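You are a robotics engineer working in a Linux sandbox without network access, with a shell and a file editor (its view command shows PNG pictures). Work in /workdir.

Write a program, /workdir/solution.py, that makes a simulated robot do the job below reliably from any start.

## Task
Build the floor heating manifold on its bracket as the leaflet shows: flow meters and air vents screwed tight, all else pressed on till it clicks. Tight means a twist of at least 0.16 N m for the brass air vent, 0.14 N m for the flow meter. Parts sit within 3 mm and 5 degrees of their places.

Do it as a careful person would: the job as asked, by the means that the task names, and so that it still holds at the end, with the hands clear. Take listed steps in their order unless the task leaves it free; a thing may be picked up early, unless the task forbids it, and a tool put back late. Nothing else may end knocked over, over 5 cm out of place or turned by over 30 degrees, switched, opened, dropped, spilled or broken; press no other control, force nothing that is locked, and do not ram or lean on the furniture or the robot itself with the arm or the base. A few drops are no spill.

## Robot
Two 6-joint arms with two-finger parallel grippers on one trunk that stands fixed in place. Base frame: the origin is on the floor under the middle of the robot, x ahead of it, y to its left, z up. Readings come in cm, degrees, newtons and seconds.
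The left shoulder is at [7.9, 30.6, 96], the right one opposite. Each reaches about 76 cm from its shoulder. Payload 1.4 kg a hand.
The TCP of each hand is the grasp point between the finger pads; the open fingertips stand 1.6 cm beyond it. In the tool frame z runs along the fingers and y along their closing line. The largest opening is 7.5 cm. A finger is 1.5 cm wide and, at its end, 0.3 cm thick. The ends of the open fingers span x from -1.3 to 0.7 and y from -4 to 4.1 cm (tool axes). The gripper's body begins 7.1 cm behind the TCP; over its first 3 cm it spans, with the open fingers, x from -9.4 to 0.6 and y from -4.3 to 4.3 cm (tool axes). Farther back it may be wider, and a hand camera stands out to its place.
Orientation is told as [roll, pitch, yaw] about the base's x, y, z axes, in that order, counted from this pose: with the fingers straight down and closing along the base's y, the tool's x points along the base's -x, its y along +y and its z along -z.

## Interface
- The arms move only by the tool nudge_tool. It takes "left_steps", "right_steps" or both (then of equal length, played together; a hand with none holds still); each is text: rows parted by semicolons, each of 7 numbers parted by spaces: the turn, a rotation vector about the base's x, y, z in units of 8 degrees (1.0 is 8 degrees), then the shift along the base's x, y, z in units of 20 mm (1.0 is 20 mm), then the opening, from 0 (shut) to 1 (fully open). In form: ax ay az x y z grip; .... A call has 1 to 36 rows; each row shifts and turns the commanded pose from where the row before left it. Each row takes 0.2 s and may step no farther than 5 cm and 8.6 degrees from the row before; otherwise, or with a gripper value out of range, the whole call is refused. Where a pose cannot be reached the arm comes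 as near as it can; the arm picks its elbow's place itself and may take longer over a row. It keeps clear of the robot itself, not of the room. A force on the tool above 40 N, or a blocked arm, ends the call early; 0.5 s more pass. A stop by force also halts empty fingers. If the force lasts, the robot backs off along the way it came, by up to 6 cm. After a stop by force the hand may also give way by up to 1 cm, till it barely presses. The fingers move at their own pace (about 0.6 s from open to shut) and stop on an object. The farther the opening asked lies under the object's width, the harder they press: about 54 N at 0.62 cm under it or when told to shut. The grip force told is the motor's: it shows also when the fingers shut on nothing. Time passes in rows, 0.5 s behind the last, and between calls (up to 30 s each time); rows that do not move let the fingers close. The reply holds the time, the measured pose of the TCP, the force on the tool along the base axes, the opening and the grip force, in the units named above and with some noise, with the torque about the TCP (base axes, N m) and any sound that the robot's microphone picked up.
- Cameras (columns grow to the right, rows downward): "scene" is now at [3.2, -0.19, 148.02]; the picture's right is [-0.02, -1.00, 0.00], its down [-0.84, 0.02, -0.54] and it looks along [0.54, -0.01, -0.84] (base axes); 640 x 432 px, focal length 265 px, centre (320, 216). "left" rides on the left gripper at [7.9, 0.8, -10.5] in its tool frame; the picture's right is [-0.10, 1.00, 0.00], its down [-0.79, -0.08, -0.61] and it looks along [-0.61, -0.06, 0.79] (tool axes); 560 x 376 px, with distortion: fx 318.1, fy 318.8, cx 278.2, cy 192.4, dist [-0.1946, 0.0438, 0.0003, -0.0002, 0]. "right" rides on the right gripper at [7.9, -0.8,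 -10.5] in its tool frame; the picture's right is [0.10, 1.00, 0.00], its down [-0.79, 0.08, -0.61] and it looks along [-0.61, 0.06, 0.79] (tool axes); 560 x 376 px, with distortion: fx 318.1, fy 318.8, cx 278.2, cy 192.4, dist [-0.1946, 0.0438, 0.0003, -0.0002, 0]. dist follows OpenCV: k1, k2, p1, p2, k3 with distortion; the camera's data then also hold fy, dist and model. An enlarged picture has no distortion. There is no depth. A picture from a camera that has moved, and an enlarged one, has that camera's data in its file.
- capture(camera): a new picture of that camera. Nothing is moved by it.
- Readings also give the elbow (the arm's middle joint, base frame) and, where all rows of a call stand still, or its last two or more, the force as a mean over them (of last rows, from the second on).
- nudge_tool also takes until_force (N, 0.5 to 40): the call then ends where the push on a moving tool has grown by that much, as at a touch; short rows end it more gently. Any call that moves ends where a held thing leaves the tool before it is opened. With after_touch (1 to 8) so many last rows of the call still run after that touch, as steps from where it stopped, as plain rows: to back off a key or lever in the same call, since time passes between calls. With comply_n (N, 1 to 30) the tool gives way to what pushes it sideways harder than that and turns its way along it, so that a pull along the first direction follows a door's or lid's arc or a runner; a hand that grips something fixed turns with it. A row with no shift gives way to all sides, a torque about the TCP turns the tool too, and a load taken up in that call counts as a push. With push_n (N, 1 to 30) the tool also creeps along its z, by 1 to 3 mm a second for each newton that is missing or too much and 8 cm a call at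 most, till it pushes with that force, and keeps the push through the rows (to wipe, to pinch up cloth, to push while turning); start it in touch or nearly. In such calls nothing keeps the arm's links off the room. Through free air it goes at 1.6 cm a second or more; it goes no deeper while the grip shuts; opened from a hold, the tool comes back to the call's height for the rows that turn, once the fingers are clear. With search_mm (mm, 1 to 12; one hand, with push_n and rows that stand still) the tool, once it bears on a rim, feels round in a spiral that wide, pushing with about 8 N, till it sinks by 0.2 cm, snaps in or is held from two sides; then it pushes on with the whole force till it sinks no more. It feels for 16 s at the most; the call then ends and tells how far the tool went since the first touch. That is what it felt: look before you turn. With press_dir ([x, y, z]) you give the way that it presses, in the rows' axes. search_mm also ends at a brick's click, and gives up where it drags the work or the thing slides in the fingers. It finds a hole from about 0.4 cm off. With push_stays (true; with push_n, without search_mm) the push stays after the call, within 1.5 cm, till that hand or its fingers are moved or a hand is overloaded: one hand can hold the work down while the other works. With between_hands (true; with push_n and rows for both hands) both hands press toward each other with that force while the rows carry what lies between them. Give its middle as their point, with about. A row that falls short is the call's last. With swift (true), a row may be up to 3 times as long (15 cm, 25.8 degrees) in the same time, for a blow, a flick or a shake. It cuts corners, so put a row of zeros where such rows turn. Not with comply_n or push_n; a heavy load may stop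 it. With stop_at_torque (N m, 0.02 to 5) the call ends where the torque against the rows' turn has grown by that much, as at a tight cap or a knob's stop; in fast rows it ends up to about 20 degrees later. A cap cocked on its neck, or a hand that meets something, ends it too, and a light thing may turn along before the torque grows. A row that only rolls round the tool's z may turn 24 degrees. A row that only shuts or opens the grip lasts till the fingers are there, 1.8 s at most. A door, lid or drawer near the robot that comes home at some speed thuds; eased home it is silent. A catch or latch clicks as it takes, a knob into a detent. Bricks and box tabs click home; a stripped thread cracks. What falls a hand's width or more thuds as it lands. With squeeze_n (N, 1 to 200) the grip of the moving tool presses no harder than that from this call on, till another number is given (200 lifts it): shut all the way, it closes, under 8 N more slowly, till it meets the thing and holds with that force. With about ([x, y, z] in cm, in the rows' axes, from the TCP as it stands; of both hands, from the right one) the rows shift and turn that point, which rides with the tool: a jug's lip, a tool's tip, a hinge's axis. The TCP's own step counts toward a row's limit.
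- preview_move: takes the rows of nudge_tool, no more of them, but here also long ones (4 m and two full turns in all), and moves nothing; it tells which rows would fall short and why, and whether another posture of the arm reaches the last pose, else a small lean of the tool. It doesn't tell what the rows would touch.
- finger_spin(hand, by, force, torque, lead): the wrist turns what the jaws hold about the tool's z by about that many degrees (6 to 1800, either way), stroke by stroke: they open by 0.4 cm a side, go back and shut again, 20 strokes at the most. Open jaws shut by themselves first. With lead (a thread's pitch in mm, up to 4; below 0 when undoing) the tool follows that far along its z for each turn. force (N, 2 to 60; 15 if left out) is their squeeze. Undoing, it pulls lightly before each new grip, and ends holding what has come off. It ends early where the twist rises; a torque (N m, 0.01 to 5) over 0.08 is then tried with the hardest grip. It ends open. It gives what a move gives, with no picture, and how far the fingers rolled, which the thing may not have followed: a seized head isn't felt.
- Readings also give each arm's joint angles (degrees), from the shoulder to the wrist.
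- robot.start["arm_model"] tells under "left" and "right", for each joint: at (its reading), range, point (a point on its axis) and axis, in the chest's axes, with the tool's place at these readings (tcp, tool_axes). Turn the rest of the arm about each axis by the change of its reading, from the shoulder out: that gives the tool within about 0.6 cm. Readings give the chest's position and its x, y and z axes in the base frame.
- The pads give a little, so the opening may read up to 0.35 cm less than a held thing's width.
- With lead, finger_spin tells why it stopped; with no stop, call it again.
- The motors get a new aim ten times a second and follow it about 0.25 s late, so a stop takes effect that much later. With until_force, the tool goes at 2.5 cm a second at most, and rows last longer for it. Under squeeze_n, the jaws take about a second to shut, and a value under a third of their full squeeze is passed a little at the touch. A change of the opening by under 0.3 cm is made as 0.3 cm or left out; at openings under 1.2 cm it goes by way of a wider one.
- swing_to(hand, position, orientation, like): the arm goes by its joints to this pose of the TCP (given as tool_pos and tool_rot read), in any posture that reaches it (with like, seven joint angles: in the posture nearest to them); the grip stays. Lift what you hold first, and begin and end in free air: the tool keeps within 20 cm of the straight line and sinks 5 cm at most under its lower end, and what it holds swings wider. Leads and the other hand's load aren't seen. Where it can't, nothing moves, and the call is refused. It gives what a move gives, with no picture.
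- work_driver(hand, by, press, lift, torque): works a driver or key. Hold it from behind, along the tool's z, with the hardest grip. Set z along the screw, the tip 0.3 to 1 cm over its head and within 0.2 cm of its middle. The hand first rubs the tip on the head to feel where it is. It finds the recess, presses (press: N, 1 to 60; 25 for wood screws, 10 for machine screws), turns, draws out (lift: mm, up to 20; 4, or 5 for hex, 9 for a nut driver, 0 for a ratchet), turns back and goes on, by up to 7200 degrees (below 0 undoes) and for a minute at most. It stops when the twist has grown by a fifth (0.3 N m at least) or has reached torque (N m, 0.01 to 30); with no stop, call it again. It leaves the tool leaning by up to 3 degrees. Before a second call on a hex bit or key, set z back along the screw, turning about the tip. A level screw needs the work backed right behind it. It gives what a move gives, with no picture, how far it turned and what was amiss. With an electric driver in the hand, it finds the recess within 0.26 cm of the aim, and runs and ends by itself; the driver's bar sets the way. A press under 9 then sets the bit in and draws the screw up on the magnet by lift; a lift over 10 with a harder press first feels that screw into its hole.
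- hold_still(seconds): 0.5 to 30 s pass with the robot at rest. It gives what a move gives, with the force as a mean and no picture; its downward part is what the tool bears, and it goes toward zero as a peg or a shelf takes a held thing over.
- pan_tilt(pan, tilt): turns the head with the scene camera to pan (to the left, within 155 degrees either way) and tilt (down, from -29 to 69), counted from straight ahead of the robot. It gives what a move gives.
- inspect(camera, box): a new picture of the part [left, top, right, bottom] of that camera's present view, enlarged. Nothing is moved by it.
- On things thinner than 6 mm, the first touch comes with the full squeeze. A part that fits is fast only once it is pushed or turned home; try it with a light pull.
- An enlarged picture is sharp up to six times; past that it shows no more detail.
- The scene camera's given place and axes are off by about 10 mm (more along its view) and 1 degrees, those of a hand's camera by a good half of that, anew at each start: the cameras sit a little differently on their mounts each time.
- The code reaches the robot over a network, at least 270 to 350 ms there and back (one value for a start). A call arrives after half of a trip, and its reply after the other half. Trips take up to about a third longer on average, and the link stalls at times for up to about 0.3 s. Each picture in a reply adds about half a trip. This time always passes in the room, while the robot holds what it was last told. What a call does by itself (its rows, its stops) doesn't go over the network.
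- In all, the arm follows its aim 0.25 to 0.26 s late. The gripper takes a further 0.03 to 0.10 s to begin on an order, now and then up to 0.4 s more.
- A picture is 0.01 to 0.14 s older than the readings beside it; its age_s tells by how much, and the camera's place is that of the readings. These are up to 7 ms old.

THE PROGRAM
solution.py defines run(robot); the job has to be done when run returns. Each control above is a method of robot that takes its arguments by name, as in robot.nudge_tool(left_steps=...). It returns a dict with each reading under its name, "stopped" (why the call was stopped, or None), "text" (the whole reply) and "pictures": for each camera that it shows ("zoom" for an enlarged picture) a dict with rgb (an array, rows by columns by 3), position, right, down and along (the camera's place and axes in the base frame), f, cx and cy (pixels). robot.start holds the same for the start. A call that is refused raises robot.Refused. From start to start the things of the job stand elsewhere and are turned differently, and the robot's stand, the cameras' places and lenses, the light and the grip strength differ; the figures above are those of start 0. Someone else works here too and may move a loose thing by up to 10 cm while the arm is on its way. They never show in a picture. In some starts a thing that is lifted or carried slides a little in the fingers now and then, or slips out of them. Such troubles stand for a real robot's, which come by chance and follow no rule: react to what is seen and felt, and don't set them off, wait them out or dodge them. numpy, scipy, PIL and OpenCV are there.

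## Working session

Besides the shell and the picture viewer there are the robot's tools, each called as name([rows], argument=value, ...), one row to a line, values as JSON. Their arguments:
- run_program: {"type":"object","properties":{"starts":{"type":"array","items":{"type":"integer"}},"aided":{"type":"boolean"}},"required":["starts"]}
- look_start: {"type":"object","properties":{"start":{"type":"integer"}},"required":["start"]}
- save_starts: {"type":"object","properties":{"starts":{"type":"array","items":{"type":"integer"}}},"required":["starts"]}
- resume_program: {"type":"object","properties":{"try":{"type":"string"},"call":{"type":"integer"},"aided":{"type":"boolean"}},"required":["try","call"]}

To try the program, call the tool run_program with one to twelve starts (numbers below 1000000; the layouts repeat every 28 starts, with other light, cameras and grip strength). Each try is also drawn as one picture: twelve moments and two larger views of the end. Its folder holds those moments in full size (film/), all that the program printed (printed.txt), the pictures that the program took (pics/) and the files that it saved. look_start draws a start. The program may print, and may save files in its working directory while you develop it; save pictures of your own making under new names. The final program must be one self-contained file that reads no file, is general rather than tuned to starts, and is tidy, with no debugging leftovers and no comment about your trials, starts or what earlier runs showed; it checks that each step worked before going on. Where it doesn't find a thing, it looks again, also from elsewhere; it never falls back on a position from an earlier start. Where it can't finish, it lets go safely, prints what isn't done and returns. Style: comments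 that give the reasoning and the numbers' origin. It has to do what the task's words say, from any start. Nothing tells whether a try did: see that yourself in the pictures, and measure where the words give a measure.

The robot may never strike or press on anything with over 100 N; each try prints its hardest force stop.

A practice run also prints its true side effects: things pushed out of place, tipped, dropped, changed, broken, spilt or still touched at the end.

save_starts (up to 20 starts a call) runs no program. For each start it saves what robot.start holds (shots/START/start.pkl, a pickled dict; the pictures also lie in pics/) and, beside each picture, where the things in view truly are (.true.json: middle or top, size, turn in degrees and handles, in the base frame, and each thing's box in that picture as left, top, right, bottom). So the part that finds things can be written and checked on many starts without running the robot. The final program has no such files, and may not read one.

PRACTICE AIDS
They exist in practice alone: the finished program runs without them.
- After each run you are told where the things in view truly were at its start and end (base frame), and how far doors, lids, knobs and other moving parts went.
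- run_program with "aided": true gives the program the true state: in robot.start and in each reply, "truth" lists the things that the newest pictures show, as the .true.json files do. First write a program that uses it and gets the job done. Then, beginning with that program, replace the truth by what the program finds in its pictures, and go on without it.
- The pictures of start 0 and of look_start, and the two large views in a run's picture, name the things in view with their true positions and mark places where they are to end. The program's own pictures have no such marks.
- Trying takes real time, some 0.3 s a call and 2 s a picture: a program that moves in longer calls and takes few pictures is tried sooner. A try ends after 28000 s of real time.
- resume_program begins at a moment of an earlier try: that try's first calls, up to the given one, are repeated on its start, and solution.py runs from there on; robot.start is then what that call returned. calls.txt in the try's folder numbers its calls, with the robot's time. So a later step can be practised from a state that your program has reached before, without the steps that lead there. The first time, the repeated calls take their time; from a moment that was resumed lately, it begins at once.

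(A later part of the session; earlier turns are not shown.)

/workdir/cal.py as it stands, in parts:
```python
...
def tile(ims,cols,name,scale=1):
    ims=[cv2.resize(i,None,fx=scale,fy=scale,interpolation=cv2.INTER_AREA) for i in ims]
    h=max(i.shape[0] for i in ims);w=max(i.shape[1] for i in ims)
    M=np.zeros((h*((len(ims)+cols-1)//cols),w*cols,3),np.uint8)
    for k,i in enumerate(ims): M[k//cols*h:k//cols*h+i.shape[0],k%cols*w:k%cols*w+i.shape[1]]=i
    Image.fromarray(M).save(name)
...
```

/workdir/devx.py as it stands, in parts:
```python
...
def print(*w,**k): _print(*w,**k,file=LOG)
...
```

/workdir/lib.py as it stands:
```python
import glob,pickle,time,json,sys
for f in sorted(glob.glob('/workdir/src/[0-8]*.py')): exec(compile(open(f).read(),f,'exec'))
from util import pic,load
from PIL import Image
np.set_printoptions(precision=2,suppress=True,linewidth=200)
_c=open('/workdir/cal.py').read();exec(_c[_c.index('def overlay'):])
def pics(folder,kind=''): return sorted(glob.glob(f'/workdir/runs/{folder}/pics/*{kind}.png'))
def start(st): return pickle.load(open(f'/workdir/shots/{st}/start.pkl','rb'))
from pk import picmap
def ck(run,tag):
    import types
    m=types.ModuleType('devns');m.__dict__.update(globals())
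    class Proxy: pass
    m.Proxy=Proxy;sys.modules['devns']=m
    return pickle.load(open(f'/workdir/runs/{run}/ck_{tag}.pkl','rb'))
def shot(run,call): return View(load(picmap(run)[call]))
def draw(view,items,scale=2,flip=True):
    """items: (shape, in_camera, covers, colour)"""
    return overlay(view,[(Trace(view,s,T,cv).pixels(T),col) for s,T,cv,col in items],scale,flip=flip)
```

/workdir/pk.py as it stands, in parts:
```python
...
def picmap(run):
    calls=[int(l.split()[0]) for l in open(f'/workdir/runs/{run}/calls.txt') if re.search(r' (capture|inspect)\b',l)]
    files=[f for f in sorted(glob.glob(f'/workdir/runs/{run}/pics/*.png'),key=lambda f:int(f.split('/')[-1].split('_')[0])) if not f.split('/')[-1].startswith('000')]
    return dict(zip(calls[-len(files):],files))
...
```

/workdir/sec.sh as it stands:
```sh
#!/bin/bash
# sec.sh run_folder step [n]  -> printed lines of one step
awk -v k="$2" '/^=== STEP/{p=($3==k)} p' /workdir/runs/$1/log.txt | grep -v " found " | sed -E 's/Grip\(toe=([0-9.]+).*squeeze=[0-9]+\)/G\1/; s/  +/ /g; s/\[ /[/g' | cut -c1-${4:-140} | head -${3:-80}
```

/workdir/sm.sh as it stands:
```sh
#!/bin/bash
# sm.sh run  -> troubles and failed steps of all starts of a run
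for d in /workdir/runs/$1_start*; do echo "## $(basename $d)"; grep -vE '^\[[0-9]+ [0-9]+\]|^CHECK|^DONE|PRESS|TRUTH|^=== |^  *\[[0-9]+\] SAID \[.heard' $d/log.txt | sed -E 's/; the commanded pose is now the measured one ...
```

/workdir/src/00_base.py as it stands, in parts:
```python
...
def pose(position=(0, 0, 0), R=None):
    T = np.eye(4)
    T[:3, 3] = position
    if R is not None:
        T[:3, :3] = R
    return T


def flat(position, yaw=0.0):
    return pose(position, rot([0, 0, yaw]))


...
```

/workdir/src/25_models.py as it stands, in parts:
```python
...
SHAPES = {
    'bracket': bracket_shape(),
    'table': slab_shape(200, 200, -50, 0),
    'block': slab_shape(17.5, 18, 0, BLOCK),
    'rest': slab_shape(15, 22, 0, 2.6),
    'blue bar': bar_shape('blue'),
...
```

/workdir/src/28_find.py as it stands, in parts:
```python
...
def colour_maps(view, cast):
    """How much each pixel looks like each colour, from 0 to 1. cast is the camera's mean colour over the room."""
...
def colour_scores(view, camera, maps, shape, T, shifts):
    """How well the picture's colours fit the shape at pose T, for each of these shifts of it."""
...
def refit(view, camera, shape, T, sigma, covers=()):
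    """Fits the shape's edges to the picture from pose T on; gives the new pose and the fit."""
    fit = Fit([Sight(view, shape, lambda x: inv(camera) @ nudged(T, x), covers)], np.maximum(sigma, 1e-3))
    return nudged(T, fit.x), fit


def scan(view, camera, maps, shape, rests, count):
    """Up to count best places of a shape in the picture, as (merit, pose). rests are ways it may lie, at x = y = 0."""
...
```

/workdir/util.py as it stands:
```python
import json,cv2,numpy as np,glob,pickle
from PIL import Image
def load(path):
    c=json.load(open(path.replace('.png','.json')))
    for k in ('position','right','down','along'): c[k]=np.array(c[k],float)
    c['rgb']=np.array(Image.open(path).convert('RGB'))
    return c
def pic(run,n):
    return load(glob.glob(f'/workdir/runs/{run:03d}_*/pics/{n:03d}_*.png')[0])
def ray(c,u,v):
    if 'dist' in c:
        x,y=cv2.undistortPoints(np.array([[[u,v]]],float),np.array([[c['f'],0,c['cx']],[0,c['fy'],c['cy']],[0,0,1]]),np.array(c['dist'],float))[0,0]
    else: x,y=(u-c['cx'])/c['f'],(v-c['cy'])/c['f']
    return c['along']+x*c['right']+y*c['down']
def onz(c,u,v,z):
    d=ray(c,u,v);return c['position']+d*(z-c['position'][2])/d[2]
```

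```bash
cd /workdir; ./sm.sh 027 | grep -v "torque" ; grep -h -m1 "SAID.*torque" runs/027_start2/log.txt; for s in 2 5 6; do echo "## $s"; awk '/^=== STEP/{st=$3} / push .*snap/{l=$0; sub(/.*\] \[/,"",l); sub(/\].*/,"",l); split(l,f," "); printf "%s:%s(%.0f,%.0f,%.0f) ", st,$4,f[1],f[2],f[3]}' runs/027_start$s/log.txt; echo;  awk '/  stroke/{printf "\n%s %s: ", $4,$(NF-2)} /STOP/{printf "S"} / turned /{printf "%.0f/%s ", $4,$6}' runs/027_start$s/log.txt | sed 's/0\././g'; echo; done
```

```text
## 027_start2
## 027_start4
flow meter, left socket: the flow meter is not where it was
flow meter, left socket: the flow meter is not where it was
flow meter, left socket: the flow meter is not where it was
flow meter, left socket: the flow meter is not where it was
FAILED 2 flow meter [67.7, -27.3] t0 z75.4
## 027_start5
## 027_start6
blue bar, front rail: the fingers shut to 3.1 cm on the blue bar
blue bar, front rail: the fingers shut to 3.1 cm on the blue bar
   [59] SAID ['stopped in row 7 (left hand): the held thing left the tool']
blue bar, front rail: left arm stopped in row 7 (left hand): the held thing left the tool
collar, left meter: the collar is not where it was
   [456] SAID ['stopped in row 6 (right hand): the held thing left the tool']
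valve head, left boss: right arm stopped in row 6 (right hand): the held thing left the tool
   [478] SAID ['stopped in row 5 (right hand): the held thing left the tool']
valve head, left boss: right arm stopped in row 5 (right hand): the held thing left the tool
valve head, middle boss: no valve head is in sight
valve head, middle boss: no valve head is in sight
valve head, middle boss: no valve head is in sight
valve head, middle boss: no valve head is in sight
FAILED 11 valve head [52.6, 4.0] t2 z82.1
   [165] SAID ['stopped in row 13 (left hand): the torque grew by the amount asked; the commanded pose is now the measured one']
## 2
0:20(-2,2,20) 1:30(-1,2,24) 7:25(-2,1,22) 10:20(1,0,17) 11:20(2,2,15) 13:20(2,1,16) 14:20(3,2,20) 

left 60: 97/.07 97/.08 98/.05 97/.07 98/-.02 97/.09 98/.04 97/.09 97/.01 98/.06 S83/-.28 S12/-.28 
right 65: 120/.09 120/.11 120/.11 120/.11 120/.09 120/.1 121/.03 120/.08 120/.08 S64/-.31 S97/-.26 
right 35: 117/.04 117/.03 117/.05 117/.04 117/.05 117/.07 117/.04 116/.08 S34/-.29 S2/-.21 
## 5
0:30(1,-3,21) 1:25(3,-1,20) 7:15(-1,-1,14) 10:20(2,3,14) 11:20(1,0,16) 13:20(2,0,17) 14:20(3,2,16) 

left 60: 97/.09 97/.05 97/.11 97/.09 97/.09 98/.09 97/.08 97/.12 97/.12 97/.1 S78/-.24 S8/-.3 
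right 65: 120/.1 120/.1 120/.09 120/.11 120/.08 120/.12 120/.12 121/.1 121/.18 S17/-.32 S9/-.27 
right 35: 119/.09 119/.07 119/.04 119/.05 118/.05 119/.04 119/-.0 119/.07 S24/-.21 S4/-.24 
## 6
0:20(0,-2,19) 1:25(1,-2,21) 7:25(0,-0,22) 10:15(-0,0,14) 

left 60: 97/.08 97/.09 97/.11 97/.13 97/.08 97/.09 97/.09 97/.08 97/.09 97/.13 S53/-.23 S10/-.32 
right 65: 120/.06 120/.08 120/.08 120/.07 120/.1 120/.1 120/.07 120/.14 120/.08 S40/-.25 S43/-.18 
right 35: 118/.04 118/.06 118/.08 118/.05 117/.08 117/.04 118/.06 117/.14 S14/-.18 S12/-.36 
```

```bash
cd /workdir; ./sec.sh 027_start4 1 70 | cut -c1-125
```

```text
=== STEP 1 red bar t=103
[50 103] plan 0.34 left red bar [48.93 29.39] G3.35 50 -30.0 -30.0 -67.5
[52 112] thing red bar 0.81 654 [-0.02 -0.06 -0.07 -0.27 0.02 -0.03 0.07 0.36 0. 0.01 0. 0.3 ]
[54 115] thing red bar 0.77 656 [0.02 0.01 0.04 0.06 -0.07 -0. -0.02 -0.01 -0. -0. 0. 0.01]
[56 117] thing red bar 0.71 597 [-0.01 0.09 -0.01 0.13 0.02 0.06 0.01 -0.14 0. -0.01 -0. -0.24]
[57 119] width 2.5
[62 132] held 0.74 0.75 [0.02 -0.01 -0.07 -0.42 -0.52 0.38]
[62 132] hand 0.82 355 [0. -0.01 -0.13 -0.25 0.09 0.03]
[62 132] off [-0.01 -0.01 -0.16 -0.03 -0.07 0.15]
[65 137] held 0.74 0.81 SLID [-0. 0.01 -0.03 -0.01 -0.23 0.01]
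[65 137] hand 0.84 400 [0.09 0.04 0.06 -0.09 -0.35 -0.12]
[65 137] gauge [-0. 0.03 1.39 -0.12 -0.66 -0.39] by joints [-0.1 0.02 1.35] [-1.86 1.53 -5.62]
[68 142] push 0 [0.01 -0.1 0.14] [-0.4 2.5 -1. ] 
[69 144] push 5 [-0.1 -0.08 -0.14] [-1.2 2.4 5.9] 
[70 146] push 10 [-0.38 0.06 -0.4 ] [1. 0.9 9.2] 
[71 148] push 15 [-0.51 0.1 -0.67] [0.8 1.1 13. ] 
[72 150] push 20 [-0.72 0.35 -1.12] [2.2 -0.2 19.4] 
 [73] SAID ['heard: snap']
[73 152] push 25 [-0.81 0.26 -1.32] [2.9 -0.7 20.8] heard: snap
[78 159] hand 0.77 461 [-0.2 -0.12 -0.13 0.2 -0.14 -0.14]
[78 159] inspect red bar 0.82 634 [0. 0.05 0.08 -0.17 0.14 0. ]
DONE 1 red bar [62.5, -0.7] t0 z80.7
CHECKPOINT 1 78
```

```bash
cd /workdir; ./sec.sh 027_start4 2 8 | cut -c1-135; ./sec.sh 027_start6 0 24 | cut -c1-135;  ./sec.sh 027_start6 7 7 | cut -c1-135; ./sec.sh 027_start6 10 22 | cut -c1-135
```

```text
=== STEP 2 flow meter t=159
[78 159] plan 0.67 left flow meter [46.45 -15.22] G4.3 55 -45.0 7.5 -75.0
[80 169] thing flow meter 0.35 144 [-0.06 0.03 -0.03 0.02 0.03 -0.01 0.47 -0.22 0. 0. 0. -0. ]
[80 169] thing flow meter 0.4 131 [-0.02 0.02 0.15 -0.06 -0.04 -0. 1.73 -1.43 -0. 0. 0. 0. ]
flow meter, left socket: the flow meter is not where it was
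[82 176] occupant flow meter 0.02 [0.04 -0.03 0.24 -4.82 4.58 0. ]
[83 176] occupant flow meter 0.09 [-0.21 -0.1 -0.09 -2.7 9.6 0. ]
[84 176] occupant flow meter 0.0 [-0.14 0.08 -0.57 3.35 -3.65 -0. ]
=== STEP 0 blue bar t=48
[20 48] plan 0.72 left blue bar [56.29 24.04] G3.8000000000000003 45 -52.5 -52.5 -97.5
[22 54] thing blue bar 0.74 434 [0.01 -0.02 -0.11 -0.22 -0.49 -0.01 -0.02 0.13 0. 0.01 0.02 0.12]
[24 57] thing blue bar 0.73 416 [-0.01 -0.07 0.12 -0.33 -0.38 -0.02 0. 0.11 -0. 0.02 0.03 0.1 ]
[26 60] thing blue bar 0.79 347 [-0.02 0.01 0.03 -0.15 -0.29 0. 0.02 -0.02 -0. 0.01 0.03 -0.02]
[27 61] width 3.09
blue bar, front rail: the fingers shut to 3.1 cm on the blue bar
[32 70] occupant blue bar 0.01 [-0.12 0.01 1.7 -1.52 4.51 -0.83]
[35 70] plan 0.72 left blue bar [56.27 24.09] G3.8000000000000003 45 -52.5 -52.5 -97.5
[37 91] thing blue bar 0.74 423 [0. -0.02 -0.02 -0.16 -0.25 -0.02 -0.03 0.23 0. 0.01 0.03 0.28]
[39 94] thing blue bar 0.72 487 [-0.02 -0.01 -0.01 -0.18 -0.18 0. 0.02 0.02 0. 0.01 0.02 -0.01]
[41 96] thing blue bar 0.79 371 [-0.01 -0. 0.03 -0.15 -0.11 0.01 0.01 0. -0. 0.01 0.02 -0.06]
[42 98] width 3.09
blue bar, front rail: the fingers shut to 3.1 cm on the blue bar
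[47 106] occupant blue bar 0.01 [-0.12 -0.19 -0.61 -0.21 2.57 0.02]
[50 106] plan 0.72 left blue bar [56.25 24.12] G3.8000000000000003 45 -52.5 -52.5 -97.5
[52 126] thing blue bar 0.74 433 [0. -0.02 -0.05 -0.09 -0.1 -0.01 -0.02 0.17 0. 0. 0.02 0.22]
[54 130] thing blue bar 0.73 479 [-0.01 -0.03 0.03 -0.2 -0.16 -0.01 0.02 0.07 -0. 0.02 0.02 0.03]
[56 132] thing blue bar 0.78 372 [-0.01 -0.01 0.03 -0.07 -0.1 -0.01 0.02 0.04 -0. 0.01 0.01 0.06]
[57 134] width 2.61
 [59] SAID ['stopped in row 7 (left hand): the held thing left the tool; the commanded pose is now the measured one']
blue bar, front rail: left arm stopped in row 7 (left hand): the held thing left the tool; the commanded pose is now the measured one
[64 146] occupant blue bar 0.01 [-0.17 -0.16 -0.3 -1.35 0.73 0.67]
[67 146] plan 0.72 left blue bar [57.6 25.04] G3.8000000000000003 45 -37.5 -37.5 -97.5
=== STEP 7 collar t=902
[402 902] plan 1.06 left collar [42.3 5.44] G0.3 45 -37.5 -22.5 -45.0
[405 913] thing collar 0.31 100 [0.02 0. 0.04 0.02 -0.03 0. -0.13 -0.02 -0. -0. 0. -0. ]
[405 913] thing collar 0.34 100 [0. -0. 0.02 0.01 -0.03 0. -0.19 0. -0. -0. 0. -0. ]
collar, left meter: the collar is not where it was
[407 918] occupant collar 0.0 [-0.13 -0.01 3.21 -0.21 -0.51 -0. ]
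[408 918] occupant collar 0.0 [-0.06 -0.3 -0.17 -1.73 3.96 0. ]
=== STEP 10 valve head t=980
[443 980] plan 0.78 right valve head [41.92 -38.68] G3.0 50 -30.0 7.5 -22.5
[446 997] thing valve head 0.63 204 [0.01 0.02 -0.19 0.22 0.07 0. -0.06 -0.15 0. -0.01 -0. -0. ]
[448 1000] thing valve head 0.66 269 [0.02 0.03 -0.01 0.2 0.01 0. -0.02 -0.07 0. -0.02 -0. 0. ]
[453 1006] thing valve head 0.65 567 [-0.01 0.01 0.02 0.23 -0.01 0. 0.01 -0.03 -0. -0.02 0. 0. ]
[454 1009] width 3.89
 [456] SAID ['stopped in row 6 (right hand): the held thing left the tool; the commanded pose is now the measured one']
valve head, left boss: right arm stopped in row 6 (right hand): the held thing left the tool; the commanded pose is now the measured on
[461 1020] occupant valve head 0.0 [-0.04 -0.01 0.92 3.32 -2.42 -0. ]
[462 1020] occupant valve head 0.0 [0.2 -0.01 0.52 -1.39 -1.78 -0. ]
[463 1020] occupant valve head 0.0 [-0.04 -0.47 0.11 1.56 1.88 0. ]
[466 1020] plan 0.78 right valve head [42. -19.8] G3.0 50 -30.0 7.5 -22.5
[468 1037] thing valve head 0.61 204 [0.01 0.01 -0.05 0.08 -0.04 0. -0.07 -0.1 0. -0. 0.01 0. ]
[470 1040] thing valve head 0.63 268 [-0. 0.01 -0.01 0.12 0.02 0. 0. -0.02 0. -0.01 -0. 0. ]
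[475 1047] thing valve head 0.62 571 [-0.01 -0.03 0.02 0.17 -0. -0. 0.02 0.07 -0. -0.02 0. 0. ]
[476 1049] width 3.88
 [478] SAID ['stopped in row 5 (right hand): the held thing left the tool; the commanded pose is now the measured one']
valve head, left boss: right arm stopped in row 5 (right hand): the held thing left the tool; the commanded pose is now the measured on
[483 1061] occupant valve head 0.0 [-0.06 -0.08 0.97 -1.52 -2.41 -0. ]
[484 1061] occupant valve head 0.0 [0.2 0.01 0.52 -0.46 -1.68 0. ]
[485 1061] occupant valve head 0.0 [-0.06 -0.51 0.01 1.26 2.77 -0. ]
[488 1061] plan 0.78 right valve head [48.64 -28.48] G3.0 50 -30.0 7.5 -22.5
```

```bash
cd /workdir; grep -E "found (flow|collar)" runs/027_start4/log.txt | head -6;  grep -E "found collar" runs/027_start6/log.txt | tail -12 | head -6; ./sec.sh 027_start6 7 14 | tail -5 | cut -c1-120; python pk.py 027_start6 2 0.9 405 59 463 465 >/dev/null; python - <<'E'
import sys;sys.path.insert(0,'/workdir')
from lib import *
m=picmap('027_start6');ks=sorted(m);print([k for k in ks if 56<k<70 or 476<k<490])
ims=[shot('027_start6',405).rgb[::-1,::-1],shot('027_start6',65).rgb,shot('027_start6',488).rgb,shot('027_start4',7).rgb]
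tile([np.ascontiguousarray(i) for i in ims],2,'tmp/m.png',1)
E
```

```text
[7 2] found flow meter 0.73 [ 67.04 -32.83] 0.0
[7 2] found flow meter 0.68 [ 67.09 -26.84] 0.0
[7 2] found flow meter 0.3 [ 46.45 -15.22] 0.0
[7 2] found collar 0.86 [42.7   1.46] -0.0
[7 2] found collar 0.85 [42.02  9.56] -0.0
[7 2] found collar 0.72 [42.84 -9.98] -0.0
[466 1020] found collar 0.72 [ 42.73 -11.79] -0.0
[466 1020] found collar 0.71 [46.57 -0.7 ] -0.0
[488 1061] found collar 0.72 [ 42.74 -11.79] 0.0
[488 1061] found collar 0.71 [46.57 -0.69] -0.0
[533 1151] found collar 0.72 [ 42.74 -11.79] -0.0
[533 1151] found collar 0.71 [46.57 -0.7 ] -0.0
[414 929] thing collar 0.82 100 [0.03 0.01 0.02 0.05 0.05 0. -0.21 -0.09 -0. -0.01 -0.01 -0. ]
[416 932] thing collar 0.83 133 [-0.04 0.01 0.01 0.01 0.04 -0. 0.07 -0.03 -0. -0. -0. -0. ]
[418 935] thing collar 0.65 415 [0.02 0.01 -0.04 0.03 -0.02 0. -0.04 -0.03 0. -0. 0. -0. ]
[419 936] width 3.19
[424 948] held 0.8 0.82 [-0.01 0.01 -0.02 0.1 -0.75 -0.05]
[64, 65, 66, 67, 69, 483, 484, 485, 486, 487, 488]Traceback (most recent call last):
  File "/workdir/pk.py", line 13, in <module>
    f=m[int(a)];im=np.array(Image.open(f).convert('RGB'))
      ~^^^^^^^^
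KeyError: 59
```

View /workdir/tmp/m.png

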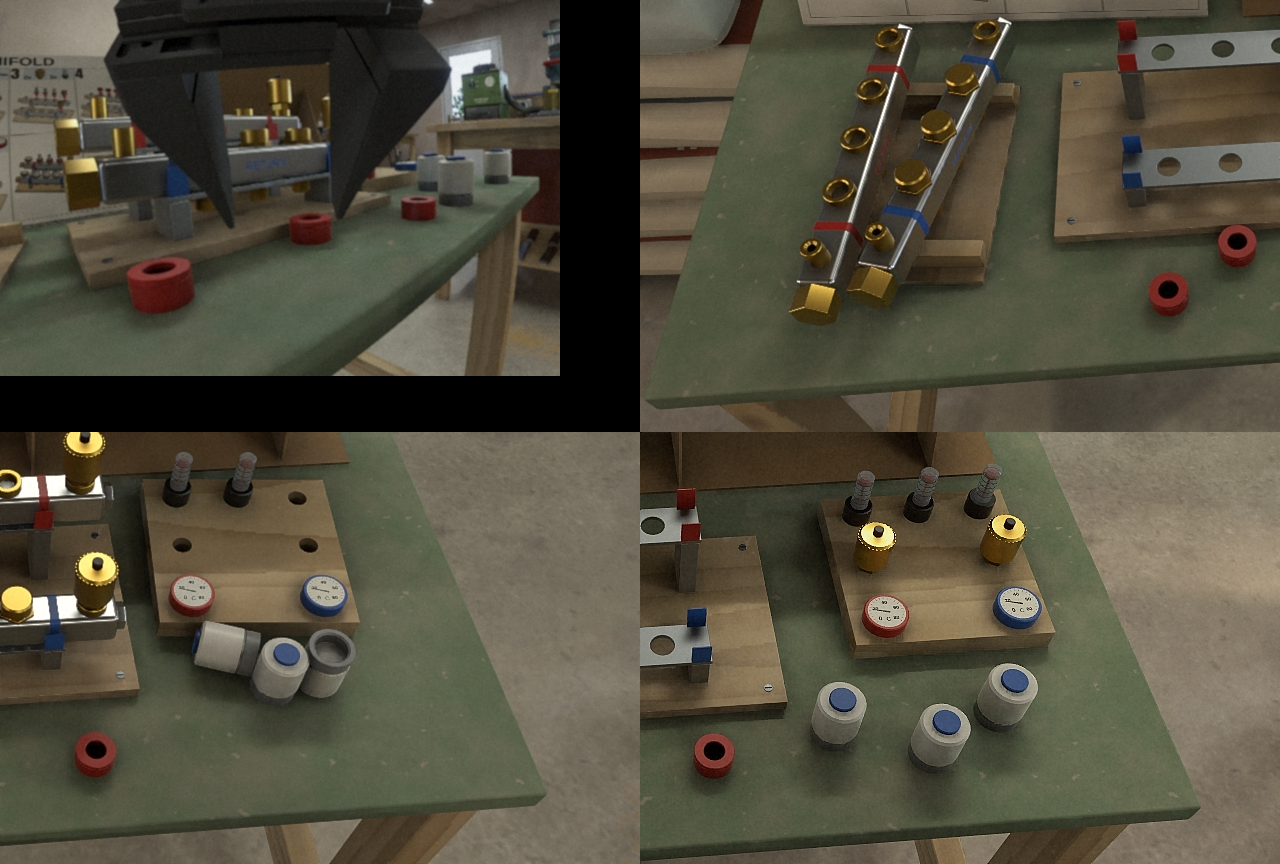

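```bash
cd /workdir
python - <<'E'
import sys;sys.path.insert(0,'/workdir')
from lib import *
c=ck('027_start4','prep');v=shot('027_start4',7);mp=colour_maps(v,c.cast);sh=SHAPES['flow meter']
r=scan(v,c.head,mp,sh,[flat([0,0,75.4])],6)
for m,T in r: print(round(m,2),T[:3,3])
for p in ([67.04,-32.83],[66.98,-38.83]):
    T,f=refit(v,c.head,sh,flat(p+[75.4]),[.3,.3,.1,.3,.3,1]);print(T[:3,3],f.support,colour_scores(v,c.head,mp,sh,T,np.zeros((1,3))))
print([(t.name,t.pose[:2,3]) for t in c.stands])
ims=[v.rgb[:200,180:420]]+[np.repeat((255*mp[k][:200,180:420]).astype(np.uint8)[...,None],3,2) for k in('black','grey')]
tile([np.ascontiguousarray(i) for i in ims],3,'tmp/m.png',1.6)
E
```

```text
0.72 [ 67.03 -32.83  75.42]
0.67 [ 67.08 -26.85  75.4 ]
0.3 [ 46.45 -15.22  75.4 ]
0.28 [ 43.46 -33.37  75.43]
0.22 [ 40.21 -26.89  75.43]
0.22 [ 42.8  -19.2   75.43]
[ 67.05 -32.85  75.4 ] 0.8410805242713872 [0.85]
[ 67.03 -38.85  75.4 ] 0.7837583746251838 [0.53]
[('rest', array([49.31, 25.41])), ('block', array([ 62.99, -31.63]))]
```

View /workdir/tmp/m.png

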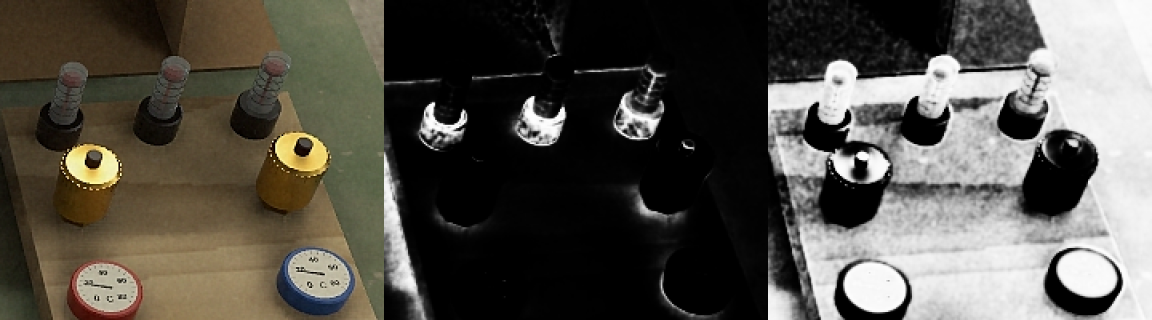

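```bash
cd /workdir; ls; wc -l src/*.py; cat mk.sh; cat exp.py
```

```text
__pycache__
c1.py
c2.py
c3.py
c4.py
c5.py
c6.py
c7.py
cal.py
dev.py
devarm.py
devx.py
ed.py
exp.py
gl.py
he.py
kin.py
last.sh
lib.py
mk.sh
montage.py
mv.py
ov.py
pics
pk.py
runs
sec.sh
shots
sm.sh
solution.py
src
start0
t1.py
t10.py
t11.py
t2.py
t3.py
t4.py
t5.py
t6.py
t7.py
t8.py
t9.py
tmp
util.py
   85 src/00_base.py
  132 src/10_shape.py
  211 src/20_view.py
  148 src/25_models.py
   79 src/28_find.py
   63 src/30_chain.py
  199 src/40_arm.py
  104 src/45_plan.py
  223 src/50_cell.py
  284 src/60_fitter.py
  135 src/70_job.py
 1663 total
#!/bin/bash
cd /workdir; cat src/[0-8]*.py devx.py exp.py > solution.py; python -m py_compile solution.py
def run(robot):
    try: go(robot)
    finally: dump()
STEPS=[0,1,2,5,6,7,10,11,13,14]
def go(robot):
    rb=Proxy(robot);c=Job(rb);c.prepare();save(c,'prep')
    for i,(name,where,seat) in enumerate(c.steps):
        if i not in STEPS: continue
        print('=== STEP',i,name,'t=%.0f'%rb.t)
        ok=c.do_step(name,where,seat);print('DONE' if ok else 'FAILED',i,name,tr(c,name,seat[:3,3]));save(c,str(i))
        if not ok: break
    for a in c.arms.values(): c.park(a)
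```

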